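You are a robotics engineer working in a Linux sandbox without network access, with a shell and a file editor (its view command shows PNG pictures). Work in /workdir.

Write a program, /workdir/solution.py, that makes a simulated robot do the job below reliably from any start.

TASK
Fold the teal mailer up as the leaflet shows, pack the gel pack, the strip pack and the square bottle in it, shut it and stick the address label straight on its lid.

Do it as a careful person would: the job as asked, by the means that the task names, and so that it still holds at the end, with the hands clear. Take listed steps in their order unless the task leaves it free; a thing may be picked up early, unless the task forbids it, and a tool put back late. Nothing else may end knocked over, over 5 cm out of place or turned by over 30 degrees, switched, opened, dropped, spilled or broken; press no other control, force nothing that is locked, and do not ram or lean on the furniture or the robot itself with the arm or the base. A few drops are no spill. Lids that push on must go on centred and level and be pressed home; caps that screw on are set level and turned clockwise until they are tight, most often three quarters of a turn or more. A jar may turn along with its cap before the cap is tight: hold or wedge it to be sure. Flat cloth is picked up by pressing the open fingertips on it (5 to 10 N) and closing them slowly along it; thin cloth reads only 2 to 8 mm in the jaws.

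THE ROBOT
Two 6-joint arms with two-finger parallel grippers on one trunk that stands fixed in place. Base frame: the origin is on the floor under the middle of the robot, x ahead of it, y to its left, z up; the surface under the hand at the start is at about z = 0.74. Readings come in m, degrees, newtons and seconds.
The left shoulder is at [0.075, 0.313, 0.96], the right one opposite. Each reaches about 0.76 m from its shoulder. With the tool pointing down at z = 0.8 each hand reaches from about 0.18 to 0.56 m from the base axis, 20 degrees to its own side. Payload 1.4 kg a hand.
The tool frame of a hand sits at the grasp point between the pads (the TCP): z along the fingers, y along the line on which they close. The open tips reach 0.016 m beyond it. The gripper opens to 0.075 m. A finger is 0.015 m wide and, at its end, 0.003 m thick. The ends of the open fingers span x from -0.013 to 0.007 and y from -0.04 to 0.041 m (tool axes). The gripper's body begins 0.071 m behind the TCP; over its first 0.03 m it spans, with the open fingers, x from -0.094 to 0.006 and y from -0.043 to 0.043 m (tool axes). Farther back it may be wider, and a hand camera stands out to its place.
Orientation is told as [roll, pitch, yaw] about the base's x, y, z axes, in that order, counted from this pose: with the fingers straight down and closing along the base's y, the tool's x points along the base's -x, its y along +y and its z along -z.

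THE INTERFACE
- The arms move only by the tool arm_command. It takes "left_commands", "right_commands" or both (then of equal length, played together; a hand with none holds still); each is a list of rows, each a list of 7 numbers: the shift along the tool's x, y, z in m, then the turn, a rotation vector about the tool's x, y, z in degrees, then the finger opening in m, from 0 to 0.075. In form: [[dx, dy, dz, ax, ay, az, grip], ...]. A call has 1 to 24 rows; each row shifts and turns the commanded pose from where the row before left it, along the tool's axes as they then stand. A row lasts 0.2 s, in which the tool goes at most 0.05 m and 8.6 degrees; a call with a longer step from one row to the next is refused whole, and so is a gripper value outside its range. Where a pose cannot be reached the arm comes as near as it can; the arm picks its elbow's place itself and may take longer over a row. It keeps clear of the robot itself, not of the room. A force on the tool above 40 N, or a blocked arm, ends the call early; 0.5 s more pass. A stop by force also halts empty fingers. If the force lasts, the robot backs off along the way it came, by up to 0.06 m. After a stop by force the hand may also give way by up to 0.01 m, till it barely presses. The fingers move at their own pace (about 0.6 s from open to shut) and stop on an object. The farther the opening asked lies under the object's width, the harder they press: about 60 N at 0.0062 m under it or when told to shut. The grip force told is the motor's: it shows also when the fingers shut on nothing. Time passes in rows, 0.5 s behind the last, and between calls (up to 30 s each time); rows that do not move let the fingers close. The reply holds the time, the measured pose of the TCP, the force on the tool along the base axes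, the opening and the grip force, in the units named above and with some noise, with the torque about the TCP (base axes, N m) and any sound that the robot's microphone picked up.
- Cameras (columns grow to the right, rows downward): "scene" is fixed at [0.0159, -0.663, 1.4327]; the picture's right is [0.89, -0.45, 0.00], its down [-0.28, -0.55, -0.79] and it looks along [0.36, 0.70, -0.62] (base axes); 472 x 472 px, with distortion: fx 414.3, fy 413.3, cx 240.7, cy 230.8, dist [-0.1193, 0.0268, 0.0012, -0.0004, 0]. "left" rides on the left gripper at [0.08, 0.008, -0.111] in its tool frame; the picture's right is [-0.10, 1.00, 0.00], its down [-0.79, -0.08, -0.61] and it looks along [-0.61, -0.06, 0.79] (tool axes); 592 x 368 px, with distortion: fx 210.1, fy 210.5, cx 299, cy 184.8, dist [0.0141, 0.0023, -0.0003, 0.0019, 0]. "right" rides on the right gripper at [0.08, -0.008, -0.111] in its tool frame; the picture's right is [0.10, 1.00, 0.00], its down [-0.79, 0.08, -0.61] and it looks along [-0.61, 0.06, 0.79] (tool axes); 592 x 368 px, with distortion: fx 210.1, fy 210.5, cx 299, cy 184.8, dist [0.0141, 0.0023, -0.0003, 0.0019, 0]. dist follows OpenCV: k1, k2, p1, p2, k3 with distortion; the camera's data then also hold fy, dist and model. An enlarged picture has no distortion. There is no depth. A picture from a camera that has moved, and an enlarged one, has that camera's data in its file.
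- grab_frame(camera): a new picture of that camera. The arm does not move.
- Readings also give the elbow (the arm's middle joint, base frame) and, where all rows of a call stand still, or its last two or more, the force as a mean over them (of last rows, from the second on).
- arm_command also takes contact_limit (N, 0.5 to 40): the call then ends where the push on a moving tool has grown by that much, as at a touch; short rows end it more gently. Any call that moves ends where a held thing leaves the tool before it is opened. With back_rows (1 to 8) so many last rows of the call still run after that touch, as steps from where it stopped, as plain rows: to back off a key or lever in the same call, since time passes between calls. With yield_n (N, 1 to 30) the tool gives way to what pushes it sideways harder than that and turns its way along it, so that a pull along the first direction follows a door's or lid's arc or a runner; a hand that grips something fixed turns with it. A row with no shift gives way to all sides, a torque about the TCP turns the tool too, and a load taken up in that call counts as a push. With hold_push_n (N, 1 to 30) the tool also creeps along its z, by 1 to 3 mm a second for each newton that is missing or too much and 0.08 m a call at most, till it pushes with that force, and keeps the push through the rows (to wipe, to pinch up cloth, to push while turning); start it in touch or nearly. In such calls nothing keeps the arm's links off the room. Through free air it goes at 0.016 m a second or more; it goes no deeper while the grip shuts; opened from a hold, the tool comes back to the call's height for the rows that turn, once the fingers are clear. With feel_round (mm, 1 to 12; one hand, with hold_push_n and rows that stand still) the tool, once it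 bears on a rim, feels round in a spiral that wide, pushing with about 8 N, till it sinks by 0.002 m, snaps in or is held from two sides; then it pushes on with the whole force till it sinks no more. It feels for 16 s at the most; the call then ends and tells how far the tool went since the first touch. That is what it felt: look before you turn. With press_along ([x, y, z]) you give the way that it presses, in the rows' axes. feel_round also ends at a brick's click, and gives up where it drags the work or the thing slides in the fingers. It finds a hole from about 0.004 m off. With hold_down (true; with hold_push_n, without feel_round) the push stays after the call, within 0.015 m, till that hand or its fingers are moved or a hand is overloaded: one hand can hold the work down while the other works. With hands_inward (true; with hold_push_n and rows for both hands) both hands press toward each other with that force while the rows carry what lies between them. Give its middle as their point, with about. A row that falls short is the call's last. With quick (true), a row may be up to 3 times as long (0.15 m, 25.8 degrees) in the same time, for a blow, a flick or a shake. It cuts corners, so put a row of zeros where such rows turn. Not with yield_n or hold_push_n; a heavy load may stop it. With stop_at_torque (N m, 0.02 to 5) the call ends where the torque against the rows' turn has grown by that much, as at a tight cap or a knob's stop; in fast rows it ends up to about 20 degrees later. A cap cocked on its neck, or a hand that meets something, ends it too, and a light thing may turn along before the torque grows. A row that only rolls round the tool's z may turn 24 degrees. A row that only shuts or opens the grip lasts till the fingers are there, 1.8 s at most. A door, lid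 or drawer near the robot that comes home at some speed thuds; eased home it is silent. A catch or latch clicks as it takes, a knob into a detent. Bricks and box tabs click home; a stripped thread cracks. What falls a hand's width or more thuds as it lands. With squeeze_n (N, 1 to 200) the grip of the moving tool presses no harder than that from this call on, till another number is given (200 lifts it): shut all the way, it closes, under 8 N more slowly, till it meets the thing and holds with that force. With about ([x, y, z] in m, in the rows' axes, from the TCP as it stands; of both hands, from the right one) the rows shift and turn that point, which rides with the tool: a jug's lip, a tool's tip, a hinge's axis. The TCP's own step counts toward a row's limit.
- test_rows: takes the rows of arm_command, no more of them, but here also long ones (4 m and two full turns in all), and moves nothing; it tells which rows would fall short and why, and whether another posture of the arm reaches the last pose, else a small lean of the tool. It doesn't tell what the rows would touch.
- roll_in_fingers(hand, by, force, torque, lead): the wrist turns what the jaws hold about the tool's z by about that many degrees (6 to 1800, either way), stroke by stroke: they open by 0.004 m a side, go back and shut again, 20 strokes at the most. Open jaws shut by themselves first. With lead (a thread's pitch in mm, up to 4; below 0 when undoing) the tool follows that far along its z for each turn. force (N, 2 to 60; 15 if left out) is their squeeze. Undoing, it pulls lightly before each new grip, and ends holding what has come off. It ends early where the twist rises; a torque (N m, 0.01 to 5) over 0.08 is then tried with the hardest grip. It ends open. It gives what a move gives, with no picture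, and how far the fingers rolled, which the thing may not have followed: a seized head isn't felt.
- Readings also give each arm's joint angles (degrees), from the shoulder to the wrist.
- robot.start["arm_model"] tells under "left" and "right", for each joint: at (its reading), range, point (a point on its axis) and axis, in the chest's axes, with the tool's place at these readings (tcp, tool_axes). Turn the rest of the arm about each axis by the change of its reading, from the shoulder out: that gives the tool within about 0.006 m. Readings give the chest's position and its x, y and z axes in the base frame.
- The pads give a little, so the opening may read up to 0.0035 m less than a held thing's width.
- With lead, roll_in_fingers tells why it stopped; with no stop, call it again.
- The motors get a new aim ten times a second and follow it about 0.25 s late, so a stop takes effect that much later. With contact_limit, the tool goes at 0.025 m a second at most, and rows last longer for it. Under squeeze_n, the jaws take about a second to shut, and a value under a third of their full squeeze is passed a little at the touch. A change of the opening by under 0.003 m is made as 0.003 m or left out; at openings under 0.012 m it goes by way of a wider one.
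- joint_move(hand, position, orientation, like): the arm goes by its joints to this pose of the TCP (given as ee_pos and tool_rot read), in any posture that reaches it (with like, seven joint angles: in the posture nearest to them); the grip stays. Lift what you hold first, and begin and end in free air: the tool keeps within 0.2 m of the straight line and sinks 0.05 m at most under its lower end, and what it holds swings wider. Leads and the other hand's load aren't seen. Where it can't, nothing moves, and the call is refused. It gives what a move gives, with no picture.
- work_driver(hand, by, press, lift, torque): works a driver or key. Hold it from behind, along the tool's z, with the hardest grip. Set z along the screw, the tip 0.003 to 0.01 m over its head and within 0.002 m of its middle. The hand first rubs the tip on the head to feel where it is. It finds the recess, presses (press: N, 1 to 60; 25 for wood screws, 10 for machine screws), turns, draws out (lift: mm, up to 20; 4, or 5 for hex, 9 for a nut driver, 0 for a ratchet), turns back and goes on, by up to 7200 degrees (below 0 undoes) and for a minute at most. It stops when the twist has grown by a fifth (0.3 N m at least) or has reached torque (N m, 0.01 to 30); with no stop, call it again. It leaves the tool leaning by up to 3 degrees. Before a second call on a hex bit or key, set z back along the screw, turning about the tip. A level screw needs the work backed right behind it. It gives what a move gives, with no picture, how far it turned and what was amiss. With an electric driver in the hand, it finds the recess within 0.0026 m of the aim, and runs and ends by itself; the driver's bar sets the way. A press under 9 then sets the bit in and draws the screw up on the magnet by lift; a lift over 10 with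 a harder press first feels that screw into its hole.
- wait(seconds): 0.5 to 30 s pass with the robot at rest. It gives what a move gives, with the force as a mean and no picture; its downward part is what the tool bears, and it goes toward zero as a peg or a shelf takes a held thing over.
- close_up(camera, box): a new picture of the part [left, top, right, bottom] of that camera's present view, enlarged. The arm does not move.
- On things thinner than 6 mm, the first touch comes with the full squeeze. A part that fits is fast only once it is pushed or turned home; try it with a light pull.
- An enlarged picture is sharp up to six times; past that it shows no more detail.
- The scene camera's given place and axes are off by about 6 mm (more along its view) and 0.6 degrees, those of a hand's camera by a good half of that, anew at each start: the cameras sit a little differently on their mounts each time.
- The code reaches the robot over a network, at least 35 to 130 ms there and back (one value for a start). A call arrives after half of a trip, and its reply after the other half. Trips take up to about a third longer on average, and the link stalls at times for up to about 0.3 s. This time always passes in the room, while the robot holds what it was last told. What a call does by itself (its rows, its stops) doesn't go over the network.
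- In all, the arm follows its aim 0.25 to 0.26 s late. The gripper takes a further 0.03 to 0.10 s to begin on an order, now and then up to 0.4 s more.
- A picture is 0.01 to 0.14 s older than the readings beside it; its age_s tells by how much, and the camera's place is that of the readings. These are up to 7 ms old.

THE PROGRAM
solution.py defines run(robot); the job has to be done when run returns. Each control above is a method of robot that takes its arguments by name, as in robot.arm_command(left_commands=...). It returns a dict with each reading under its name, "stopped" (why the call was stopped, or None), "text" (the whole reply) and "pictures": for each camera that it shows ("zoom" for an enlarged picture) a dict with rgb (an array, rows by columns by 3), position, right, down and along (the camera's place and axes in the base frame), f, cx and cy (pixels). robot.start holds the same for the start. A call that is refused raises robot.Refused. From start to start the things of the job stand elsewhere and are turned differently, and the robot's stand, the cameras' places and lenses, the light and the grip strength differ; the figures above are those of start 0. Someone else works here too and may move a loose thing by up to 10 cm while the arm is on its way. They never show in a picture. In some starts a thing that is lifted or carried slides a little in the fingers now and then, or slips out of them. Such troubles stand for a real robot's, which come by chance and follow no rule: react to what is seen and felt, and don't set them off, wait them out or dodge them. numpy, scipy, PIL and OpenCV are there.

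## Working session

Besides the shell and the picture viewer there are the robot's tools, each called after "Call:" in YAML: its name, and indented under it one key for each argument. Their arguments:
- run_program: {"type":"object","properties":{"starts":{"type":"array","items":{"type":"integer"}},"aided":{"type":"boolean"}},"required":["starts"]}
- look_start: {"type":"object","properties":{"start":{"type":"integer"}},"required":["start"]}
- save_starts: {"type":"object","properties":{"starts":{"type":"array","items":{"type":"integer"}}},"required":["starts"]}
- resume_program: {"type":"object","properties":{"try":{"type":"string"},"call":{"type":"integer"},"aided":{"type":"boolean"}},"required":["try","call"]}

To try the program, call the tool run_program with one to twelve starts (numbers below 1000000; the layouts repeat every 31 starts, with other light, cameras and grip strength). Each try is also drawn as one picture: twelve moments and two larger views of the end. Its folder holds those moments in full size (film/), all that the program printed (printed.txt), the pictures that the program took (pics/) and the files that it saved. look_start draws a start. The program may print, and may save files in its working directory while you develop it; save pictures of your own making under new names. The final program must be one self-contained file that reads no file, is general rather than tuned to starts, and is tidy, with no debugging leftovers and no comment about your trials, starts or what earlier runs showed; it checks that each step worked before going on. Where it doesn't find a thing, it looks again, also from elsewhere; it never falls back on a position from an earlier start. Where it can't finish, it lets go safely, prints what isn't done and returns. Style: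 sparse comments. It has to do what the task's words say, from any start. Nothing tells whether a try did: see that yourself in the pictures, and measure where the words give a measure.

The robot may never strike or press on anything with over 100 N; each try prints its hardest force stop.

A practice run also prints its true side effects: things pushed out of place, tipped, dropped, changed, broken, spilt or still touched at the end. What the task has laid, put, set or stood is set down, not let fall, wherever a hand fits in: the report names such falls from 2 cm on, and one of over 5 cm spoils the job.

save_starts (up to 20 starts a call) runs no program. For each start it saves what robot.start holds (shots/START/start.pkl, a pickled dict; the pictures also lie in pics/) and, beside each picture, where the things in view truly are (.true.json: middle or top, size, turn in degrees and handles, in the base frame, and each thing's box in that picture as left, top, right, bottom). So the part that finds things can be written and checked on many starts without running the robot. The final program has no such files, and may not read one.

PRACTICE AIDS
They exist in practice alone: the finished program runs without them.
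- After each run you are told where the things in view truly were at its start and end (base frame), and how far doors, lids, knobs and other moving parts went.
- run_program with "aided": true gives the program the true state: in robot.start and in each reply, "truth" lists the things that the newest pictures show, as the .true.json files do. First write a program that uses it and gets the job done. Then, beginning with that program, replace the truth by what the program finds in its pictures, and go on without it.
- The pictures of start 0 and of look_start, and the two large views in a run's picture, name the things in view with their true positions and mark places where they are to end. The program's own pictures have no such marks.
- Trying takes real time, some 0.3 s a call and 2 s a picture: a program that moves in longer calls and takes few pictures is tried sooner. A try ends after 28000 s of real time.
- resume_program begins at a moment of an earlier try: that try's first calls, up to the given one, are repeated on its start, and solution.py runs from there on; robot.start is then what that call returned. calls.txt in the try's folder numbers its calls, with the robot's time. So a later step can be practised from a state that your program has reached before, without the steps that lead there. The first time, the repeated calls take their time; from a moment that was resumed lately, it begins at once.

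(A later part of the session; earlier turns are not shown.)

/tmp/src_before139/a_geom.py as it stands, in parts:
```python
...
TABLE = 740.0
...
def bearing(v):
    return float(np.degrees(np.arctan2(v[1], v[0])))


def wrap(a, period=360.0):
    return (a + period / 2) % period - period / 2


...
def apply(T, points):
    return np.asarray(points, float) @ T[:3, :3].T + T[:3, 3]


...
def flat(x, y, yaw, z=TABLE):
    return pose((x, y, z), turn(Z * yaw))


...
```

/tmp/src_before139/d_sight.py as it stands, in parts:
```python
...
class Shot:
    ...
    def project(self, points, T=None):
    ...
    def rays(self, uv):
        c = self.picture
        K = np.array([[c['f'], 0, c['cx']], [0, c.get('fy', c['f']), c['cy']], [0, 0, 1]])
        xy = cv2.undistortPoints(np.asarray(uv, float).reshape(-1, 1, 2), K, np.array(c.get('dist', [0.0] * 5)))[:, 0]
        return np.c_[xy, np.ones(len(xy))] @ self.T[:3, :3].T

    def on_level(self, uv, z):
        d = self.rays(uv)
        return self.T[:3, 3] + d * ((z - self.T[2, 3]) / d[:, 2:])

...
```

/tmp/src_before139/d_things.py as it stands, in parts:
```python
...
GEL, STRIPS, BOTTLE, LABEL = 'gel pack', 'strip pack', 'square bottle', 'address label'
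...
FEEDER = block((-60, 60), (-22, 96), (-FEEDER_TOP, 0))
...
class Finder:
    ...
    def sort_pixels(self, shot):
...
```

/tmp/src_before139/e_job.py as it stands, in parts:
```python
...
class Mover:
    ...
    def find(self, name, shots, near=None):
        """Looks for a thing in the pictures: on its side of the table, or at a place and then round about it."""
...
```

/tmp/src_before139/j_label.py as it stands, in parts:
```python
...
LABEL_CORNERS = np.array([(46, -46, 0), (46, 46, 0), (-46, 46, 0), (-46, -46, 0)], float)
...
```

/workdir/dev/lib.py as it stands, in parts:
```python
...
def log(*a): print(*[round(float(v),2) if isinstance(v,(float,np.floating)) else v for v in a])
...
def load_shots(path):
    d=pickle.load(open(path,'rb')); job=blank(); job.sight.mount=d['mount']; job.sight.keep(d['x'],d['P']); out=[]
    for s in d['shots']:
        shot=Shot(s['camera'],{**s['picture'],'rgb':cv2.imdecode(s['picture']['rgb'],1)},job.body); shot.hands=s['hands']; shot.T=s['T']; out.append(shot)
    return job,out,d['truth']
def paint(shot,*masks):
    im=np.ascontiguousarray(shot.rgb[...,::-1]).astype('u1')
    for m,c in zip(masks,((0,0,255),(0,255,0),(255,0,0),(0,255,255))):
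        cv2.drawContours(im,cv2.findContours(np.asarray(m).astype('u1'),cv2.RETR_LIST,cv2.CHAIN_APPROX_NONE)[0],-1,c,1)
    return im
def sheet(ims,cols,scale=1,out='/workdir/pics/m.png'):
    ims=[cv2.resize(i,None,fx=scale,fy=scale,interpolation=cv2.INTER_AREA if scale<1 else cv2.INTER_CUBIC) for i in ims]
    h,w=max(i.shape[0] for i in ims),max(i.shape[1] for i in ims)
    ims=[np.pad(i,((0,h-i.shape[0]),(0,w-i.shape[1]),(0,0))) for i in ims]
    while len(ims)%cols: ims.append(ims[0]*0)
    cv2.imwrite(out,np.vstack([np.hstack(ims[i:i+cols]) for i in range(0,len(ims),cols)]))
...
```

```bash
cd /workdir; sed -n 280,300p runs/144_start153/log.txt | cut -c1-330; sed -n 622,640p runs/144_start153/calls.txt | cut -c1-260; ls runs/144_start153 | grep -E "62|63"; cat runs/144_start153/printed.txt | tail -20 | cut -c1-300
```

```text
[619] SAVED close
[619] plan viewing [ 20.   0. 170.  90.  22.] [ 32. 205. 204.  50.  50.  50.] 0.0 
[621] box 0.81 [ 8.9 16.  -0.1] 1.67
[621] plan viewing [-90.  10. 150.  70.  25.] [ 37. 183. 192.  50.  50.  50.] 0.0 
[623] box 0.8 [ 8.1 18.3 -0.1] 2.01
[623] lid 95 91
[623] SAVED make_sure_shut
[626] find address label 0.83 at [ 588.8 -266.6   75. ] off [23.8 17.4] -12.0
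[626] plan labelling [-1.  5. 32.  1.] [25. 60. 23. 40. 50. 50.] 0.0 
[626] plan labelling [-1.  5. 32.] [25. 60. 21. 40. 50. 50.] 0.0 
[629] reached [0.392, -0.015, 0.741] -90.0 t0 tL=86 wL=103 iL=93 oL=90 feL=90 beL=90 lid=91 flap=88 back=91 | r at [259.8 142.1  76.8] goal [260.1 143.   78. ] F [ 0.9  1.  -1. ] w 27.7
[631] prised 15 [ 1.  -2.   3.4] 36.17 {'name': 'label feeder', 'centre': [0.595, -0.306, 0.777], 'size': [0.12, 0.118, 0.075], 'yaw': -127.0, 'tilt': 0, 'foot_top_z': [0.74, 0.815]}
[633] peeled [0.392, -0.015, 0.741] -90.0 t0 tL=86 wL=103 iL=93 oL=90 feL=90 beL=90 lid=91 flap=88 back=91 | r at [264.4 144.9 124.6] goal [281.8 161.8 205.3] F [-1.2 -3.6 18.2] w 0.4
[635] plan viewing [ 20.   0. 170.  90.  22.] [ 29. 205. 219.  50.  50.  23.] 0.0 
[637] box 0.8 [-0.4 -0.7 -1.1] -0.04
[637] plan viewing [-90.  10. 150.  70.  25.] [ 36. 183. 200.  50.  50.  50.] 0.0 
[639] box 0.64 [-0.6  1.8 -0.5] 0.75
[639] label 0 0.3 [ 9.9 -1.5  1.8 -6.8  5.8 -6.9  7.1 -7.8]
[639] label -15 0.73 [ 18.   13.8   8.   -7.6   1.1 -10.9  17.8   3.7]
[639] hover [ 61.6 -42.7  84.7  99.6  18.5  26.9  16.1  52.7   6.9 -21.7  -7.7  65.8] [-0.  12.4 26. ] [ 15.1 -44.8  -8.1] TRUE label [0.398, -0.076, 0.841] -107.0 t44 [0.804, 0.878] lid [0.392, -0.015, 0.797] None 91.3 box [0.392, -0.015, 0.741] -90.0
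[640] plan viewing [ 20.   0. 170.  90.  22.] [ 29. 205. 220.  50.  50.  42.] 0.0 
622 1013.1 s arm_command
623 1013.2 s close_up
624 1016.7 s arm_command
625 1019.3 s wait
626 1019.4 s grab_frame
627 1024.3 s arm_command
628 1026.0 s arm_command
629 1026.1 s grab_frame
630 1027.5 s arm_command
631 1032.2 s arm_command
632 1035.5 s arm_command
633 1035.6 s grab_frame
634 1041.0 s arm_command
635 1042.2 s arm_command
636 1044.2 s arm_command
637 1044.3 s close_up
638 1046.4 s arm_command
639 1046.5 s close_up
640 1048.5 s arm_command
s629_reached.jpg
s633_peeled.jpg
shots_363_ear.pkl
shots_621_watch.pkl
shots_623_watch.pkl
shots_626_feeder.pkl
shots_637_watch.pkl
shots_639_watch.pkl
shots_662_watch.pkl
The mailer is folded, packed, shut and labelled.
```

```bash
cd /workdir; sed -n 75,170p src/d_things.py; cat src/b_arm.py
```

```text
            weight = shot.within(uv) * (1 - sample(shot.masked, uv)) * ray[..., 2] ** 2 / (ray ** 2).sum(2) ** 2
            sums += [weight * sample(shot.kinds[kind].astype('f4'), uv) for kind in kinds]
            total = total + weight
        return sums / total

    def search(self, name, shots, allowed, known):
        """How well the thing shows at its best place among the allowed cells, and that place."""
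        filling, colour, part, share = LOOKS[name]
        low = FEEDER_TOP if name == LABEL else 0
        filled, coloured = self.from_above(shots, low + 0.7 * SIZES[name][2], filling, colour)
        if name != LABEL:
            filled *= self.free
        for other, place in known.items():
            if other != name:
                near = (abs(apply(inv(place), GRID)[..., :2]) < SIZES[other][:2] / 2 + 2).all(2)
                filled[near] = coloured[near] = 0

        def scores(yaw):
            inner, outer = ([corners_of(name, margin)] for margin in (6, 14))
            rim = stencil(outer, yaw)
            hole = stencil(inner, yaw)
            rim -= np.pad(hole, (len(rim) - len(hole)) // 2)
            return (allowed * mean_under(filled, stencil([corners_of(name, -3)], yaw)) * (1 - mean_under(filled, rim))
                    * np.minimum(1, mean_under(coloured, stencil([part], yaw)) / share))

        score, place = best_place(scores, 10)
        return score, shifted(place, Z * low)

    def cover(self, shots, values, points):
        """The sum of the values within the outline of these points, over all pictures."""
        total = 0
        for shot, value in zip(shots, values):
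            mask, uv = np.zeros(value.shape, 'u1'), np.clip(shot.project(points), -2000, 2000)
            cv2.fillConvexPoly(mask, cv2.convexHull((uv * 16).astype('i4')), 1, shift=4)
            total += cv2.mean(value, mask)[0] * cv2.countNonZero(mask)
        return total

    def over_free_table(self, shot):
        """1 where a pixel has the free part of the table behind it, 0 where it may show other people's things."""
        height, width = shot.light.shape
        uv = np.dstack(np.meshgrid(np.arange(1.5, width, 4), np.arange(1.5, height, 4)))
        cells = (shot.on_level(uv, TABLE) - GRID[0, 0])[:, 1::-1].reshape(uv.shape) / CELL
        return cv2.resize(sample(self.free.astype('f4'), cells), (width, height))

    def refine(self, name, shots, place, free=(0, 1, 5), kind=None):
        """Moves the thing's outlines onto its pixels, by these of its shifts and turns."""
        values = [(2 * shot.kinds[kind or LOOKS[name][0]] - 1) * (1 - shot.masked) for shot in shots]
        on_table = name != LABEL and not kind
        if on_table:
            values = [np.minimum(value, self.over_free_table(shot)) for shot, value in zip(shots, values)]
        parts = [(values, points) for points in shape_of(name)]
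        if on_table and name == BOTTLE:
            parts.append(([2 * shot.kinds['blue'] * (1 - shot.masked) for shot in shots], CAP))

        def moved(offsets):
            x = np.zeros(6)
            x[list(free)] = offsets
            return place @ pose(x[:3], turn(x[3:]))

        def score(offsets):
            return sum(self.cover(shots, values, apply(moved(offsets), points)) for values, points in parts)

        place = moved(climb(score, len(free)))
        if name == LABEL:
            values = [(2 * (shot.kinds['dark'] | shot.kinds['white']) - 1) * (1 - shot.masked) for shot in shots]
            turned = [place @ flat(0, 0, 90 * k, 0) for k in range(4)]
            return max(turned, key=lambda T: self.cover(shots, values, apply(T, FEEDER)))
        return place

    def bare_table(self, shots):
        return morph(np.any([self.from_above([shot], 0, 'table')[0] > 0.9 for shot in shots], 0), cv2.MORPH_OPEN, 5)

    def free_table(self, bare):
        """The x of the table's near edge, and points along the other borders of its free part."""
        starts = GRID[(bare & (GRID[..., 0] > 160)).argmax(0), 0, 0]
        edge = np.median(starts[abs(abs(GRID[0, :, 1]) - 400) < 130])
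        card = apply(self.sight.place, np.vstack(list(POINTS.values())))
        covered = np.zeros(bare.shape, bool)
        covered[tuple(((card - GRID[0, 0])[:, :2] / CELL).astype(int).T)] = True
        _, parts = cv2.connectedComponents(morph(bare | covered, cv2.MORPH_CLOSE, 21).astype('u1'))
        free = parts == np.bincount(parts[covered]).argmax()
        self.free = morph(free, cv2.MORPH_DILATE, 5)
        return edge, GRID[morph(free, cv2.MORPH_DILATE, 3) & ~free & (GRID[..., 0] > edge + 30)][::3]

    def clutter(self, covered, known):
        """Points round what covers these cells apart from the known points; it no longer counts as free table."""
        apart = cKDTree(known[:, :2]).query(GRID[..., :2], distance_upper_bound=30)[0] > 25
        covered = morph(covered & apart, cv2.MORPH_OPEN, 7)
        self.free &= ~covered
        rim = GRID[covered & ~morph(covered, cv2.MORPH_ERODE, 3)][::2]
        return np.vstack([NOTHING] + [rim + Z * height for height in (0, 20, 40)])


# ---------------------------------------------------------------- arms

WRIST = vec(-44.0, 0, -166.3)
TIP = vec(0, 0, 16.0)
UPPER, FORE, FORE_RISE, DROP = 264.0, np.hypot(245, 60), bearing((245, 60)), 74.0
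LOW = vec(-140, -88, 20, -88, -88, -118)
HIGH = vec(140, 118, 175, 88, 88, 118)
STIFFNESS = vec(80, 80, 80, 10, 11, 10) * np.radians(1000)
FRICTION = vec(0.24, 0.54, 0.45, 0.31, 0.37, 0.33)
SIDE = {'left': 1, 'right': -1}


def forward(side, q):
    """Pose of the fingertips for joint angles q."""
    pitch, rise = q[1] + q[2] + q[3] - 180, 90 + FORE_RISE - q[1] - q[2]
    r = 20 + UPPER * sin(q[1]) + FORE * cos(rise) - DROP * sin(pitch)
    z = 960 + UPPER * cos(q[1]) + FORE * sin(rise) - DROP * cos(pitch)
    R = turn(Z * q[0]) @ turn(Y * pitch) @ turn(X * q[4]) @ turn(Z * q[5]) @ DOWN
    return pose(vec(60 + r * cos(q[0]), 300 * side + r * sin(q[0]), z) + R @ (TIP - WRIST), R)


def inverse(side, T):
    """Joint angles for a fingertip pose, and the room left to the nearest limit."""
    w = apply(T, WRIST - TIP) - (60, 300 * side, 960)
    swing = bearing(w)
    R = turn(-Z * swing) @ T[:3, :3] @ DOWN
    pitch = bearing((R[2, 2], R[0, 2]))
    lean = -np.degrees(np.arcsin(np.clip(R[1, 2], -1, 1)))
    r, z = np.hypot(w[0], w[1]) - 20 + DROP * sin(pitch), w[2] + DROP * cos(pitch)
    d = np.hypot(r, z)
    up = bearing((r, z)) + np.degrees(np.arccos(min(1, (UPPER ** 2 + d * d - FORE ** 2) / (2 * UPPER * d))))
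    rise = bearing((r - UPPER * cos(up), z - UPPER * sin(up)))
    q = vec(swing, 90 - up, FORE_RISE + up - rise, pitch + 90 - FORE_RISE + rise, lean, bearing((R[1, 1], R[1, 0])))
    return q, min((q - LOW).min(), (HIGH - q).min()) + min(0, UPPER + FORE - d)


def levers(side, q):
    """The torque on each joint for a unit push of the fingertips along x, y and z."""
    return np.array([forward(side, q + d)[:3, 3] - forward(side, q)[:3, 3] for d in np.eye(6) / 100]) * np.degrees(100)


def axes(side, q):
    return np.array([rotvec(forward(side, q + d) @ inv(forward(side, q))) for d in np.eye(6) / 100]) * 100


def bent(side, T, push):
    """The pose to command so that the fingertips push like this at T."""
    q = inverse(side, T)[0]
    return forward(side, q + levers(side, q) @ push / STIFFNESS)


class Aim:
    """A waypoint: the fingertips' pose, opening and push, the folds that have changed by then, and what may be touched."""

    def __init__(self, T, grip=None, push=(0, 0, 0), folds=None, touch=(), twist=(0, 0, 0)):
        self.T, self.grip, self.folds, self.touch, self.holds_on = T, grip, folds or {}, touch, False
        self.push, self.twist = np.array(push, float), np.array(twist, float)


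class Arm:
    """One arm. Its poses are those of the point between the fingertips."""

    def __init__(self, name, reading):
        self.name, self.side = name, SIDE[name]
        self.bias, self.slack, self.strayed = np.zeros(6), np.zeros(6), False
        self.note(reading)
        self.grip = min(75.0, self.width)
        self.restart(self.read)

    def note(self, reading):
        R = Rotation.from_euler('xyz', reading[self.name + '_tool_rot'], degrees=True).as_matrix() @ DOWN
        self.read = pose(np.array(reading[self.name + '_ee_pos']) * 1000, R) @ pose(TIP)
        self.width = reading[self.name + '_grip_width'] * 1000

    def restart(self, T):
        self.sent, self.wanted, self.push, self.twist = T, T, np.zeros(3), np.zeros(3)

    def to_true(self, T, bias=None):
        q = inverse(self.side, T)[0]
        return forward(self.side, q + (self.bias if bias is None else bias)) @ inv(forward(self.side, q)) @ T

    def to_read(self, T):
        return self.to_true(T, -self.bias)

    def room(self, T):
        return inverse(self.side, self.to_read(T))[1]

    @property
    def at(self):
        return self.to_true(self.read)

    @property
    def goal(self):
        return self.to_true(self.wanted)

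    @property
    def lag(self):
        return np.linalg.norm((self.wanted - self.read)[:3, 3])

    @property
    def force(self):
        """The push of the fingertips, from how far the soft joints have given."""
        q = inverse(self.side, self.read)[0]
        given = inverse(self.side, self.sent)[0] - q
        A = levers(self.side, q) / (STIFFNESS * FRICTION)[:, None]
        return np.linalg.lstsq(A, given / FRICTION, rcond=None)[0]

    def stiffness(self, along):
        return 1 / (np.square(levers(self.side, inverse(self.side, self.read)[0]) @ along) / STIFFNESS).sum() / np.radians(1)

    def push_for(self, shift):
        """How much more push it takes to make up for this shift of the fingertips."""
        J = levers(self.side, inverse(self.side, self.read)[0])
        return np.linalg.solve(J.T @ (J / STIFFNESS[:, None]) * np.radians(1), shift)

    def commands(self, stations):
        """Poses to command so that the joints, with their give and friction, pass through these stations."""
        last, out = inverse(self.side, self.read)[0], []
        for T, grip, (push, twist) in stations:
            q, room = inverse(self.side, T)
            if room < -30 or room < -12 and np.linalg.norm((forward(self.side, np.clip(q, LOW, HIGH)) - T)[:3, 3]) > 40:
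                raise Failure(f'the {self.name} arm cannot reach far enough')
            self.slack, last = np.clip(self.slack + (q - last) / 0.25, -1, 1), q
            give = levers(self.side, q) @ push / STIFFNESS if push.any() else 0
            give = give + (axes(self.side, q) @ twist / STIFFNESS if twist.any() else 0)
            out.append((forward(self.side, np.clip(q + FRICTION * self.slack + give, LOW, HIGH)), grip))
        return out


def row(A, B, grip):
    step = pose(TIP) @ inv(A) @ B @ pose(-TIP)
    return [*map(float, step[:3, 3] / 1000), *map(float, rotvec(step)), float(np.clip(grip, 0, 75)) / 1000]


def rows_needed(A, B, speed, spin):
    step = row(A, B, 0)
    return max(np.linalg.norm(step[:3]) * 5000 / speed, np.linalg.norm(step[3:6]) * 5 / spin)


class Body:
    """Sends fingertip paths of one or both arms to the robot."""

    def __init__(self, robot):
        self.robot = robot
        self.left, self.right = Arm('left', robot.start), Arm('right', robot.start)
        self.clicks = 0

    def note(self, reply):
        for arm in (self.left, self.right):
            arm.note(reply)
            if reply['stopped']:
                arm.restart(arm.read)
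                arm.strayed = True
        return self.hear(reply)

    def hear(self, reply):
        self.clicks += str(reply.get('heard')).count('click')
        return reply

    def move(self, paths, speed=150, spin=32, rest=0, again=2, **options):
        """Plays lists of poses or aims (arm -> list) in step. Where card springs out of the fingers, it goes on."""
        stations = {arm: [(arm.wanted, arm.grip, np.array([arm.push, arm.twist]))] for arm in paths}
        count, leg_of_station, leg_of_row = max(map(len, paths.values())), [], []
        for k in range(count):
            legs, n = {}, 1
            for arm, path in paths.items():
                A, g, f = stations[arm][-1]
                aim = path[min(k, len(path) - 1)]
                aim = aim if isinstance(aim, Aim) else Aim(aim)
                B = arm.to_read(aim.T)
                n = max(n, rows_needed(A, B, speed, spin), np.linalg.norm(aim.push - f[0]) / 3)
                legs[arm] = A, B, g, g if aim.grip is None else aim.grip, f, np.array([aim.push, aim.twist])
            n = int(np.ceil(n - 1e-6))
            leg_of_station += [k] * n
            for arm, (A, B, g, h, f, e) in legs.items():
                stations[arm] += [(blend(A, B, t), g + (h - g) * t, f + (e - f) * t) for t in np.arange(1, n + 1) / n]
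        tracks = {arm: [(arm.sent, arm.grip)] + arm.commands(s[1:] + s[-1:] * rest) for arm, s in stations.items()}
        rows, due = {arm: [] for arm in paths}, {arm: [] for arm in paths}
        for i, k in enumerate(leg_of_station + [count - 1] * rest):
            n = int(max(rows_needed(t[i][0], t[i + 1][0], 240, 42) for t in tracks.values())) + 1
            leg_of_row += [k] * n
            for arm, t in tracks.items():
                steps = [blend(t[i][0], t[i + 1][0], j / n) for j in range(n + 1)]
                rows[arm] += [row(A, B, t[i + 1][1]) for A, B in zip(steps, steps[1:])]
                due[arm] += [stations[arm][:i + 2][-1][0]] * n
        for arm in paths:
            arm.sent, (arm.wanted, arm.grip, (arm.push, arm.twist)) = tracks[arm][-1][0], stations[arm][-1]
        holders = {other: [Aim(other.goal, other.grip, other.push)] for other in (self.left, self.right)
                   if other not in paths and other.push.any()}
        for i in range(0, len(leg_of_row), 24):
            part = {arm.name + '_commands': r[i:i + 24] for arm, r in rows.items()}
            reply = self.note(self.robot.arm_command(**part, **options))
            if reply['stopped']:
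                if holders:
                    self.move(holders, again=0)
                slipped = re.findall(r'row (\d+).*left the tool', reply['stopped'])
                if slipped and again:
                    done = min(i + int(slipped[0]), len(leg_of_row)) - 1
                    for arm in paths:
                        arm.grip = rows[arm][done][6] * 1000
                    remaining = {arm: path[min(leg_of_row[done], len(path) - 1):] for arm, path in paths.items()}
                    return self.move(remaining, speed, spin, rest, again - 1, **options)
                break
            for arm in paths:
                short = arm.name + ' hand out of reach' in reply['text']
                arm.strayed |= short
                if short and np.linalg.norm((due[arm][:i + 24][-1] - arm.read)[:3, 3]) > 30:
                    arm.restart(arm.read)
                    raise Failure(f'the {arm.name} hand cannot reach far enough')
        return reply

    def jump(self, arm, T):
        """A move by the joints, which also renews the commanded pose."""
        goal = arm.to_read(T)
        angles = Rotation.from_matrix(goal[:3, :3] @ DOWN).as_euler('xyz', degrees=True)
        try:
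            reply = self.robot.joint_move(hand=arm.name, position=(apply(goal, -TIP) / 1000).tolist(),
                                          orientation=angles.tolist())
        except self.robot.Refused:
            return False
        arm.restart(goal)
        arm.strayed = False
        return not self.note(reply)['stopped']
```

```bash
cd /workdir; rm -f pics/m.png; cat > /tmp/v2.py <<'E'
exec(open('/workdir/dev/lib.py').read())
job,shots,truth=load_shots('runs/144_start153/shots_626_feeder.pkl')
print({k:v for k,v in truth.items() if 'label' in k})
s=shots[0]; job.finder.sort_pixels(s)
ims=[paint(s,s.kinds['white'],s.kinds['dark'])]+[cv2.imread(f'runs/144_start153/{n}.jpg') for n in ('s629_reached','s633_peeled')]
job,shots,truth=load_shots('runs/144_start153/shots_637_watch.pkl'); ims.append(paint(shots[0]))
print({k:v for k,v in truth.items() if 'label' in k})
sheet(ims,2,1.2)
E
python3 /tmp/v2.py; ls runs/144_start153/film
```

```text
{'address label': {'name': 'address label', 'centre': [0.565, -0.284, 0.815], 'size': [0.092, 0.092, 0.0], 'yaw': -126.0, 'tilt': 0, 'foot_top_z': [0.814, 0.816]}, 'label feeder': {'name': 'label feeder', 'centre': [0.595, -0.306, 0.777], 'size': [0.12, 0.118, 0.075], 'yaw': -126.0, 'tilt': 0, 'foot_top_z': [0.74, 0.815]}}
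{'address label': {'name': 'address label', 'centre': [0.398, -0.076, 0.841], 'size': [0.092, 0.092, 0.0], 'yaw': -107.0, 'tilt': 44, 'foot_top_z': [0.804, 0.878]}, 'label feeder': {'name': 'label feeder', 'centre': [0.589, -0.306, 0.79], 'size': [0.12, 0.118, 0.075], 'yaw': -127.0, 'tilt': 14, 'foot_top_z': [0.74, 0.841]}}
00_0s.png
01_33s.png
02_76s.png
03_121s.png
04_173s.png
05_239s.png
06_323s.png
07_495s.png
08_682s.png
09_844s.png
10_996s.png
11_1153s.png
```

View /workdir/pics/m.png

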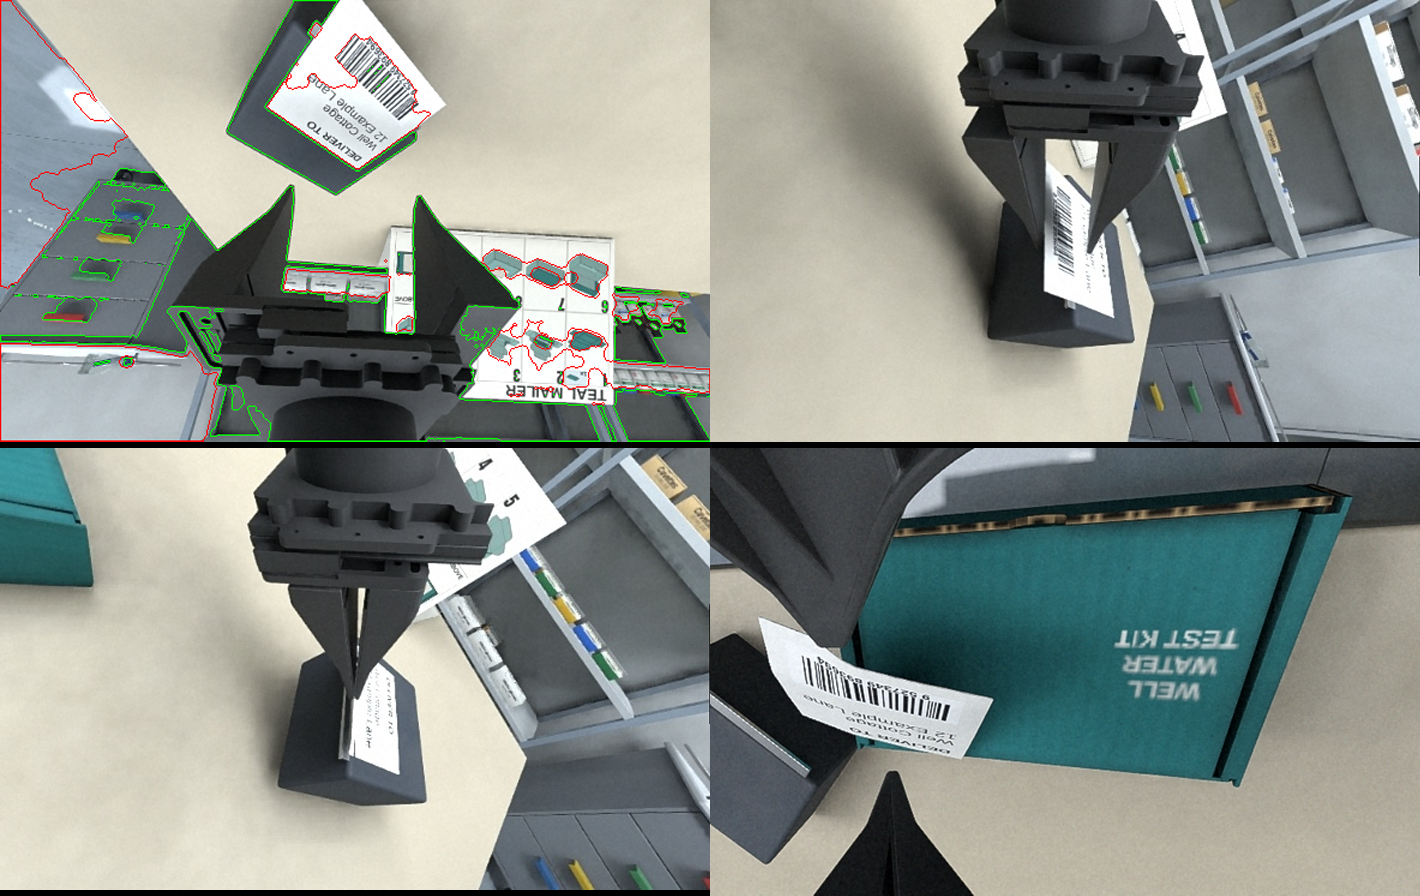

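```bash
cd /workdir; for f in $(ls -d runs/1[0-4]*/); do [ -f $f/log.txt ] && grep -q 'prised' $f/log.txt && { echo -n "$(basename $f) "; grep 'find address' $f/log.txt | tail -1 | sed 's/.*label \([0-9.]*\) .*off/\1/' | tr '\n' ' '; grep prised $f/log.txt | sed 's/.*prised//; s/{.*//' | tr '\n' '|'; grep '\] peeled' $f/log.txt | sed 's/.*| r at//' | tr '\n' ' '; echo; }; done | cut -c1-200 | tail -70
```

```text
120_start48 0.99 [  0.7 -12. ] -1.0  15 [ 0.8 -0.5 -1.1] 1.46 | [364.2  59.  202.7] goal [364.7  59.1 205.3] F [-0.6 -0.6  1.2] w 0.0 
120_start55 0.99 [-10.   -9.3] -1.0  15 [-0.4  0.6  0. ] 1.32 | [ 382.  -203.4  204.2] goal [ 382.3 -203.5  205.2] F [-2.4 -1.   2.3] w 0.3 
120_start57 1.0 [ 1.3 -2.6] 0.0  15 [-0.6  0.2  0.9] 1.45 | [ 537.5 -117.4  202.1] goal [ 536.8 -117.   205.3] F [-0.4 -1.3  1.6] w 0.0 
120_start59 0.98 [ 4.8 -3.9] 0.0  15 [-0.7  0.1  0.9] 1.42 | [484.3 -42.1 201.5] goal [483.4 -41.3 205.3] F [ 0.2 -0.4  1.2] w 0.0 
120_start61 0.97 [10.3 12.2] 1.4  15 [-1.9  0.2  2.3] 1.1 | [313.   80.7 204.9] goal [313.8  82.5 205.3] F [-0.3 -2.1  1.9] w 0.0 
120_start64 0.99 [-10.8 -10.1] -1.0  15 [-1.9  0.9  2. ] 2.23 | [417.   12.8 203.1] goal [417.5  14.8 205.3] F [-0.2 -0.5  0.9] w 0.0 
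120_start65 1.0 [6.5 6.5] 1.4  15 [0.6 0.2 1.8] 20.15 | [322.2 172.  201.8] goal [321.8 173.1 205.3] F [-0.1 -1.3  1.6] w 0.0 
120_start66 1.0 [ 0.8 -5.9] -0.0  15 [-1.4 -0.4  1.6] 0.52 | [ 385.7 -115.6  204.8] goal [ 384.9 -115.9  205.2] F [ 0.5 -1.4  1.7] w 0.0 
120_start69 0.99 [-0.2  7.6] 1.4  15 [-0.4  0.1  0.3] 1.33 | [426.7 -45.  201.9] goal [426.9 -45.7 205.3] F [ 0.5 -1.6  2.4] w 0.0 
132_start55 0.99 [-9.6 -8.4] -1.4  15 [ 0.6 -0.5 -0.7] 1.05 | [ 362.8 -241.2  203.5] goal [ 363.9 -240.7  205.2] F [-0.7 -0.2  1.1] w 0.3 
133_start55 0.99 [-10.3 -10.1] -1.6  15 [ 0.2 -0.5 -1.3] 1.26 | [421.4 -35.3 205. ] goal [421.  -36.1 205.3] F [-2.6 -2.2  2.7] w 0.0 
134_start55 0.99 [-10.1  -9.7] -1.4  15 [-1.3 -0.2  1.3] 1.24 | [ 370.6 -227.9  202.5] goal [ 370.9 -226.6  205.2] F [ 0.3 -0.2  0.8] w 0.0 
135_start124 0.98 [13.   0.3] -0.0  15 [-0.8 -0.3  1.5] 1.02 | [391.3 -84.1 205. ] goal [390.9 -84.  205.3] F [ 0.4 -0.1  0.9] w 0.2 
135_start129 1.0 [ -8.4 -11.7] -0.8  15 [-0.7  0.7  1.2] 2.69 | [467.4  82.5 203.1] goal [466.1  84.3 205.3] F [-0.6 -1.   1.3] w 0.0 
135_start130 0.99 [ 7.9 -1.5] 0.4  15 [-0.9  0.4  2. ] 4.77 | [400.4  91.8 203.2] goal [400.   92.7 205.3] F [-0.7 -1.8  1.7] w 0.0 
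135_start132 0.98 [-8.5  0. ] 1.0  15 [ 0.4  0.7 -0.4] 0.73 | [ 402.5 -125.7  206.2] goal [ 402.  -126.1  205.3] F [ 0.5 -1.8  1.8] w 0.0 
135_start133 0.66 [  7.  -16.4] -1.0  15 [-0.2  0.1 -0.1] 6.13 | [275.7 249.3 200.3] goal [275.5 250.4 205.3] F [-0.5 -1.   1.3] w 0.0 
135_start134 0.98 [14.5  9.1] 1.2  15 [0.5 1.7 2.9] 24.65 | [408.  115.6 203.5] goal [408.8 116.2 205.3] F [-0.5 -2.4  2.1] w 0.0 
135_start135 0.98 [11.3 -5.5] 0.0  15 [ 1.2 -0.8 -0.9] 10.67 | [441.1  -5.  205.5] goal [441.4  -4.1 205.3] F [-0.6 -0.4  1. ] w 0.0 
135_start136 0.98 [ 6.2 -0.1] 0.6  15 [-0.2  0.6  1.3] 3.02 | [445.5  78.4 204.5] goal [445.4  79.8 205.3] F [-0.7 -1.   1.7] w 0.2 
135_start137 0.98 [8.1 3.6] 0.4  15 [-0.3  0.2  1.1] 2.21 | [ 448.4 -109.5  202.9] goal [ 448.9 -107.9  205.3] F [-0.  -0.9  1.1] w 0.0 
135_start138 0.5 [ -8.1 -11. ] 0.0  15 [ 0.8  0.  -0.9] 1.94 | [443.  212.3 199.9] goal [442.9 213.1 205.3] F [-0.2 -1.8  1.8] w 0.0 
135_start139 0.97 [  3.1 -12.6] -0.4  15 [-0.1  0.4  0. ] 1.72 | [433.4  44.5 200.5] goal [433.9  44.6 205.3] F [ 0.7 -0.8  1.5] w 0.0 
136_start140 0.96 [-1.1 -2. ] 0.0  15 [-1.8  0.8  1.8] 3.2 | [393.8 222.4 202.5] goal [392.9 224.3 205.3] F [-0.3 -1.1  1.1] w 0.3 
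136_start142 0.99 [-16.7  -9. ] 0.0  15 [ 0.6 -0.3  0. ] 6.96 | [432.5 -30.  204.6] goal [432.4 -29.2 205.3] F [-1.2 -1.   2.1] w 0.0 
136_start144 1.0 [12.1  1.2] 0.6  15 [0.1 0.1 0.5] 4.2 | [420.8  47.1 205. ] goal [420.7  47.3 205.3] F [-0.7 -1.   2. ] w 0.0 
136_start146 0.99 [11.4  9.7] 0.6  15 [ 0.6 -0.1  0.1] 7.6 | [418.7 165.2 201.6] goal [419.3 166.7 205.3] F [-0.8 -1.2  1.6] w 0.0 
136_start147 1.0 [11.6 12.4] 1.4  15 [-0.4  0.2  1.1] 5.71 | [282.2 162.8 205.1] goal [282.9 163.2 205.3] F [-0.1 -0.7  1.3] w 0.0 
136_start149 0.94 [10.9  1.9] 2.4  15 [-1.2  0.9  1.1] 1.9 | [527.6 231.7 200.2] goal [527.7 232.3 205.3] F [-0.5 -0.6  1.1] w 0.2 
136_start150 1.0 [ 0.2 -2.6] 0.0  15 [-0.1  1.5  4.2] 26.19 | [552.8 -21.6 202.5] goal [553.9 -21.  205.3] F [-1.6 -1.9  2.6] w 0.0 
136_start151 1.0 [-2.2  1.8] 0.6  15 [-0.2  0.5  1.5] 6.44 | [365.2 132.8 203.8] goal [361.9 134.4 205.3] F [-0.4 -0.9  1. ] w 0.0 
136_start152 0.98 [ 4.8 -3.9] -0.4  15 [-0.5  0.4  0.4] 2.47 | [480.1 -38.2 203.6] goal [479.2 -37.5 205.3] F [0.5 0.2 1. ] w 0.0 
136_start153 0.75 [ 8.4 15.2] 1.4  15 [ 0.7  0.1 -0.3] 2.6 | [289.2 153.  203.1] goal [289.6 154.3 205.3] F [-0.4 -0.1  1.5] w 0.0 
136_start156 0.92 [7.2 6.4] 6.0  15 [ 0.3 -0.2 -1. ] 1.13 | [293.5  10.2 205.6] goal [293.8  11.2 205.3] F [-0.2 -0.1  1. ] w 0.3 
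144_start1017 0.74 [10.8  0.6] 0.6  15 [-0.4  0.3  0.3] 1.59 | [519.3 257.8 201. ] goal [519.4 257.7 205.3] F [-0.4 -0.9  1.5] w 0.3 
144_start1018 1.0 [ 1.1 -1.8] -0.4  15 [-0.8  0.3  0.8] 0.87 | [ 538.1 -109.   203.6] goal [ 538.5 -108.1  205.3] F [ 0.3 -0.2  1.4] w 0.0 
144_start1021 0.98 [11.  13.8] 2.0  15 [ 0.8 -0.3 -1.1] 2.49 | [287.2 165.5 203.1] goal [287.  166.7 205.3] F [-0.6 -0.6  1.3] w 0.0 
144_start1023 0.98 [14.9  0.6] 0.6  15 [-1.1 -0.2  1.4] 0.68 | [390.8 -77.8 204.8] goal [390.1 -77.7 205.3] F [ 0.4 -0.1  1. ] w 0.0 
144_start1038 0.97 [  3.1 -12.7] -0.4  15 [-0.7  0.2  0.5] 0.9 | [432.9  40.6 199.6] goal [432.3  38.4 205.3] F [ 0.9 -1.1  1.8] w 0.0 
144_start153 0.83 [23.8 17.4] -12.0  15 [ 1.  -2.   3.4] 36.17 | [264.4 144.9 124.6] goal [281.8 161.8 205.3] F [-1.2 -3.6 18.2] w 0.4 
```

```bash
cd /workdir; ls runs/*/shots_*feeder.pkl | wc -l; cat > /tmp/v3.py <<'E'
exec(open('/workdir/dev/lib.py').read())
for f in sorted(glob.glob('runs/1[2-4]*/shots_*feeder.pkl')):
    job,shots,truth=load_shots(f); s=shots[0]; job.finder.sort_pixels(s)
    t=truth['address label']; near=flat(t['centre'][0]*1000+8,t['centre'][1]*1000+5,t['yaw'],TABLE+75)
    tint=job.finder.tints[s.camera]
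    dark=s.kinds['dark']
    core=np.zeros(s.light.shape,'u1'); cv2.fillConvexPoly(core,s.project(apply(near,LABEL_CORNERS*.6)).astype('i4'),1)
    px=cv2.blur(s.rgb,(3,3))[core>0]; px=px[px.sum(1)>np.percentile(px.sum(1),70)]; lab=np.median(px,0)
    l=np.log((lab+6)/tint)
    print(f[5:22],tint-6,lab,'b-r %.2f b %.2f'%(l[2]-l[0],l[2]),'white %.2f'%s.kinds['white'][core>0].mean())
E
python3 /tmp/v3.py | sort -k11 | awk '{print}' | sed 's/  */ /g' | sort -t- -k2 | head -70
```

```text
159
144_start153/shot [211.3 207.5 190.6] [254. 254.6 254.6] b-r 0.10 b 0.28 white 0.79
120_start55/shots [170. 158.5 124.2] [121. 118.1 101.3] b-r 0.13 b -0.19 white 0.09
136_start140/shot [202.9 186.8 159.9] [221.7 215.3 202.8] b-r 0.14 b 0.23 white 0.99
136_start156/shot [194.3 184.3 172. ] [213.1 213.2 217.8] b-r 0.14 b 0.23 white 1.00
135_start129/shot [187.2 169.6 135.8] [204.8 195.6 173.2] b-r 0.15 b 0.23 white 0.95
135_start129/shot [196.7 178.1 142.6] [214.3 204.9 181.6] b-r 0.15 b 0.23 white 1.00
135_start129/shot [201.3 182.4 146.6] [219.8 210.1 186.2] b-r 0.15 b 0.23 white 1.00
136_start151/shot [172.9 159.6 137.1] [187.4 182.6 173.7] b-r 0.15 b 0.23 white 1.00
120_start65/shots [159.2 150.2 130.3] [174.6 173.7 167.7] b-r 0.15 b 0.24 white 1.00
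136_start153/shot [213.9 210. 192.8] [237. 245.2 248. ] b-r 0.15 b 0.25 white 0.98
136_start151/shot [165.4 152.7 131.4] [184.8 180. 171.3] b-r 0.15 b 0.25 white 1.00
135_start136/shot [193.6 176.2 151.7] [217.2 208.9 199.3] b-r 0.15 b 0.26 white 1.00
144_start1021/sho [178.1 166. 147.9] [201. 197.7 194.8] b-r 0.15 b 0.27 white 1.00
136_start142/shot [155.3 140.9 116.9] [176.9 169.4 156.4] b-r 0.15 b 0.28 white 0.93
120_start64/shots [171. 163.8 143.6] [195.9 197.8 192.1] b-r 0.15 b 0.28 white 1.00
135_start137/shot [178.3 164.8 136.3] [203.3 198.4 181.8] b-r 0.15 b 0.28 white 1.00
120_start57/shots [171.4 150.8 125.1] [196.8 182.7 168.7] b-r 0.15 b 0.29 white 1.00
120_start57/shots [196.3 173.1 144. ] [225.7 209.6 193.8] b-r 0.15 b 0.29 white 1.00
135_start137/shot [182.4 168.8 140. ] [212.2 207. 189.7] b-r 0.15 b 0.29 white 1.00
120_start57/shots [190.7 168. 139.9] [223.1 207.3 191.7] b-r 0.15 b 0.30 white 1.00
120_start61/shots [175.9 171.4 154.7] [205.3 210.9 211. ] b-r 0.15 b 0.30 white 1.00
120_start61/shots [191.6 186.3 168.1] [221.8 227.6 227.9] b-r 0.15 b 0.30 white 1.00
136_start152/shot [190.7 169.2 140.4] [222.7 208.4 191.7] b-r 0.15 b 0.30 white 1.00
136_start142/shot [164.4 149.1 123.9] [195.9 187.9 173.3] b-r 0.15 b 0.32 white 0.93
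136_start152/shot [181.4 160.8 133.3] [216.3 202.2 186. ] b-r 0.15 b 0.32 white 1.00
144_start1038/sho [143.7 137.8 123.1] [172.2 174.6 173.3] b-r 0.15 b 0.33 white 1.00
120_start64/shots [181.9 174.3 153. ] [221.9 224.7 218.4] b-r 0.15 b 0.34 white 1.00
120_start66/shots [189.2 175.6 148.9] [230.3 225.3 211.9] b-r 0.15 b 0.34 white 1.00
135_start130/shot [165.1 154.6 135.2] [200.9 198.8 193. ] b-r 0.15 b 0.34 white 1.00
144_start1018/sho [151.3 147.8 134.9] [184.8 190.6 192.6] b-r 0.15 b 0.34 white 1.00
135_start139/shot [149.1 137.4 119.2] [182.4 177.6 171.3] b-r 0.15 b 0.35 white 1.00
144_start1018/sho [150.7 147. 134.1] [187.2 193.1 195.3] b-r 0.15 b 0.36 white 1.00
144_start1018/sho [154.6 151.2 137.9] [191.9 197.4 199.9] b-r 0.15 b 0.36 white 1.00
135_start139/shot [157.8 145.4 126.4] [197.6 192.7 185.6] b-r 0.15 b 0.37 white 1.00
144_start1038/sho [138.4 132.6 118.1] [175. 176.9 175.6] b-r 0.15 b 0.38 white 1.00
136_start149/shot [180.9 167.4 149. ] [236.5 231.4 228.2] b-r 0.15 b 0.41 white 1.00
136_start143/shot [182.1 160.8 131.3] [173.7 162.7 148.4] b-r 0.16 b 0.12 white 0.50
120_start55/shots [168.2 157. 124.9] [185.9 183.2 162.7] b-r 0.16 b 0.25 white 0.97
136_start147/shot [163.4 152.7 126.3] [180. 177.3 164.2] b-r 0.16 b 0.25 white 1.00
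122_start55/shots [162. 152. 119.7] [179.8 177. 156.9] b-r 0.16 b 0.26 white 0.97
128_start55/shots [163.6 153.1 119.9] [180.6 177.8 157.2] b-r 0.16 b 0.26 white 0.97
130_start55/shots [163.2 152.3 120.1] [180.7 177.9 157.4] b-r 0.16 b 0.26 white 0.97
131_start55/shots [163.1 152.2 119.9] [180.3 177.4 157.1] b-r 0.16 b 0.26 white 0.97
132_start55/shots [163.3 152.9 119.9] [180.4 177.7 157.2] b-r 0.16 b 0.26 white 0.97
124_start55/shots [163.3 152.9 119.9] [180.6 177.8 157.3] b-r 0.16 b 0.26 white 0.98
129_start55/shots [163.3 152.7 119.9] [180.6 177.8 157.3] b-r 0.16 b 0.26 white 0.98
131_start55/shots [174.3 162.7 128.3] [193.6 190.6 168.8] b-r 0.16 b 0.26 white 0.98
120_start55/shots [189.4 177.2 140.7] [210.1 207.1 183.8] b-r 0.16 b 0.26 white 0.99
122_start55/shots [153.8 143.6 113.1] [171.1 168.6 149.3] b-r 0.16 b 0.27 white 0.97
134_start55/shots [162.7 151.8 119.3] [180.6 177.8 157.4] b-r 0.16 b 0.27 white 0.97
129_start55/shots [174.2 162.6 127.9] [194. 190.9 169.1] b-r 0.16 b 0.27 white 0.98
124_start55/shots [174.2 162.7 128.1] [194. 190.9 169. ] b-r 0.16 b 0.27 white 0.99
130_start55/shots [174.3 162.6 127.9] [194.3 191.2 169.4] b-r 0.16 b 0.27 white 0.99
132_start55/shots [174.3 162.6 127.9] [194.2 191.1 169.3] b-r 0.16 b 0.27 white 0.99
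120_start65/shots [136.2 128.2 110.8] [152.7 152. 146.6] b-r 0.16 b 0.27 white 1.00
136_start146/shot [208.4 195.4 166.5] [233.7 232.6 220.4] b-r 0.16 b 0.27 white 1.00
136_start147/shot [148. 138.2 113.8] [167.1 164.8 152.8] b-r 0.16 b 0.28 white 1.00
135_start132/shot [156.7 150.4 130.3] [179.6 181.9 176.4] b-r 0.16 b 0.29 white 1.00
131_start55/shots [182.2 170.1 134.4] [209.6 206.2 182.9] b-r 0.16 b 0.30 white 0.97
133_start55/shots [182.2 170.1 134.4] [209.6 206.2 182.9] b-r 0.16 b 0.30 white 0.97
122_start55/shots [173.8 162.4 128. ] [199.4 196.4 174.3] b-r 0.16 b 0.30 white 0.98
124_start55/shots [182.4 170.6 134.4] [209.6 206.2 182.9] b-r 0.16 b 0.30 white 0.98
128_start55/shots [182.4 170.6 134.4] [209.6 206.2 182.9] b-r 0.16 b 0.30 white 0.98
129_start55/shots [182.4 170.6 134.4] [209.6 206.2 182.9] b-r 0.16 b 0.30 white 0.98
130_start55/shots [182.4 170.6 134.4] [209.6 206.2 182.9] b-r 0.16 b 0.30 white 0.98
132_start55/shots [182.4 170.6 134.4] [209.6 206.2 182.9] b-r 0.16 b 0.30 white 0.98
134_start55/shots [182.4 170.6 134.4] [209.6 206.2 182.9] b-r 0.16 b 0.30 white 0.98
120_start59/shots [148.1 142.3 120.4] [173.1 175.8 165.8] b-r 0.16 b 0.31 white 1.00
135_start124/shot [167.1 153.1 134.3] [197.8 191.8 187. ] b-r 0.16 b 0.32 white 1.00
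136_start150/shot [168.4 158.9 132.6] [198.4 197.6 184.3] b-r 0.16 b 0.32 white 1.00
```

```bash
cd /workdir; rm -f pics/m.png; cat > /tmp/v4.py <<'E'
exec(open('/workdir/dev/lib.py').read())
ims=[]
for r in sys.argv[1:]:
    f=sorted(glob.glob(f'runs/{r}/shots_*feeder.pkl'))[-1]
    job,shots,truth=load_shots(f); s=shots[0]; job.finder.sort_pixels(s); job.edge=200
    t=truth['address label']; near=flat(t['centre'][0]*1000+5,t['centre'][1]*1000+3,t['yaw'],TABLE+75)
    job.find(LABEL,shots,near); P=job.places[LABEL]
    print(r,(P-near)[:2,3]+(5,3),wrap(bearing(P[:,0])-t['yaw']))
    im=paint(s,s.kinds['white'])
    cv2.polylines(im,[s.project(apply(P,LABEL_CORNERS)).astype('i4')],True,(0,255,0),1)
    ims.append(im[:230,130:470])
sheet(ims,4,1.25)
E
python3 /tmp/v4.py 135_start133 135_start138 136_start153 144_start1017 136_start156 136_start149 144_start153 136_start140
```

```text
find address label 0.66 
135_start133 [  7.  -16.4] -1.0
find address label 0.5 
135_start138 [ -8.1 -11. ] 0.0
find address label 0.75 
136_start153 [ 8.4 15.2] 1.3999999999999773
find address label 0.74 
144_start1017 [10.8  0.6] 0.6000000000000227
find address label 0.92 
136_start156 [7.2 6.4] 6.0
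find address label 0.94 
136_start149 [10.9  1.9] 2.3999999999999773
find address label 0.83 
144_start153 [23.8 17.4] -12.000000000000028
find address label 0.96 
136_start140 [-1.1 -2. ] 0.0
```

View /workdir/pics/m.png

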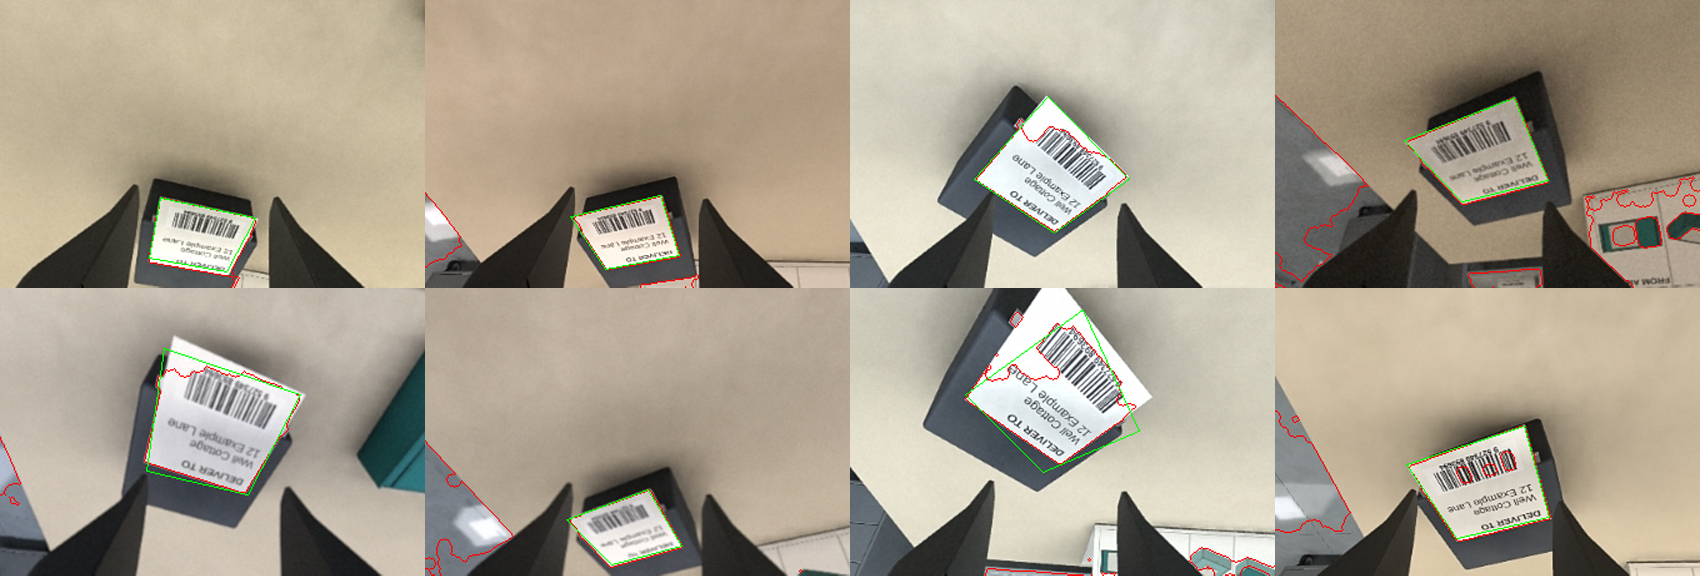

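```bash
cd /workdir; rm -f pics/m.png; cat > /tmp/v5.py <<'E'
exec(open('/workdir/dev/lib.py').read())
im=np.full((800,900,3),255,'u1')
def pt(br,b): return (np.clip(300+br*1500,0,899)).astype(int),(np.clip(450-b*800,0,799)).astype(int)
fs=sorted(glob.glob('runs/1[2-4]*/shots_*feeder.pkl'))
fs=[f for f in fs if 'start55' not in f or f.startswith('runs/120')]
for f in fs:
    job,shots,truth=load_shots(f); s=shots[0]; job.finder.sort_pixels(s); job.edge=200
    t=truth['address label']; near=flat(t['centre'][0]*1000+5,t['centre'][1]*1000+3,t['yaw'],TABLE+75)
    log=lambda *a:0
    if not job.find(LABEL,shots,near): continue
    P=job.places[LABEL]; tint=job.finder.tints[s.camera]
    rgb=cv2.blur(s.rgb,(3,3))+6; L=np.log(rgb/tint)
    core=np.zeros(s.light.shape,'u1'); cv2.fillConvexPoly(core,s.project(apply(P,LABEL_CORNERS*.85)).astype('i4'),1)
    uv=np.mgrid[4:rgb.shape[1]:6,4:rgb.shape[0]:6].reshape(2,-1).T
    w=s.on_level(uv,TABLE); ok=(s.rays(uv)[:,2]<0)&(w[:,0]>330)&(w[:,0]<680)&(abs(w[:,1])<580)
    big=np.zeros(s.light.shape,'u1'); cv2.fillConvexPoly(big,cv2.convexHull(s.project(apply(P,np.vstack([LABEL_CORNERS*1.6,FEEDER]))).astype('i4')),1)
    ok&=big[uv[:,1],uv[:,0]]==0
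    l=L[uv[ok,1],uv[ok,0]]; x,y=pt(l[:,2]-l[:,0],l[:,2]); im[y,x]=(0,140,0)
    l=L[core>0][::5]; x,y=pt(l[:,2]-l[:,0],l[:,2]); im[y,x]=(0,0,255)
for br in (0,.05,.11,.15): x,_=pt(np.array(br),np.array(0)); cv2.line(im,(int(x),0),(int(x),799),(0,0,0),1); cv2.putText(im,str(br),(int(x),790),0,.5,(0,0,0))
for b in (-.2,0,.1,.2,.3,.4): _,y=pt(np.array(0),np.array(b)); cv2.line(im,(0,int(y)),(899,int(y)),(0,0,0),1); cv2.putText(im,str(b),(5,int(y)),0,.5,(0,0,0))
cv2.imwrite('pics/m.png',im)
E
python3 /tmp/v5.py
```

```text
(no output)
```

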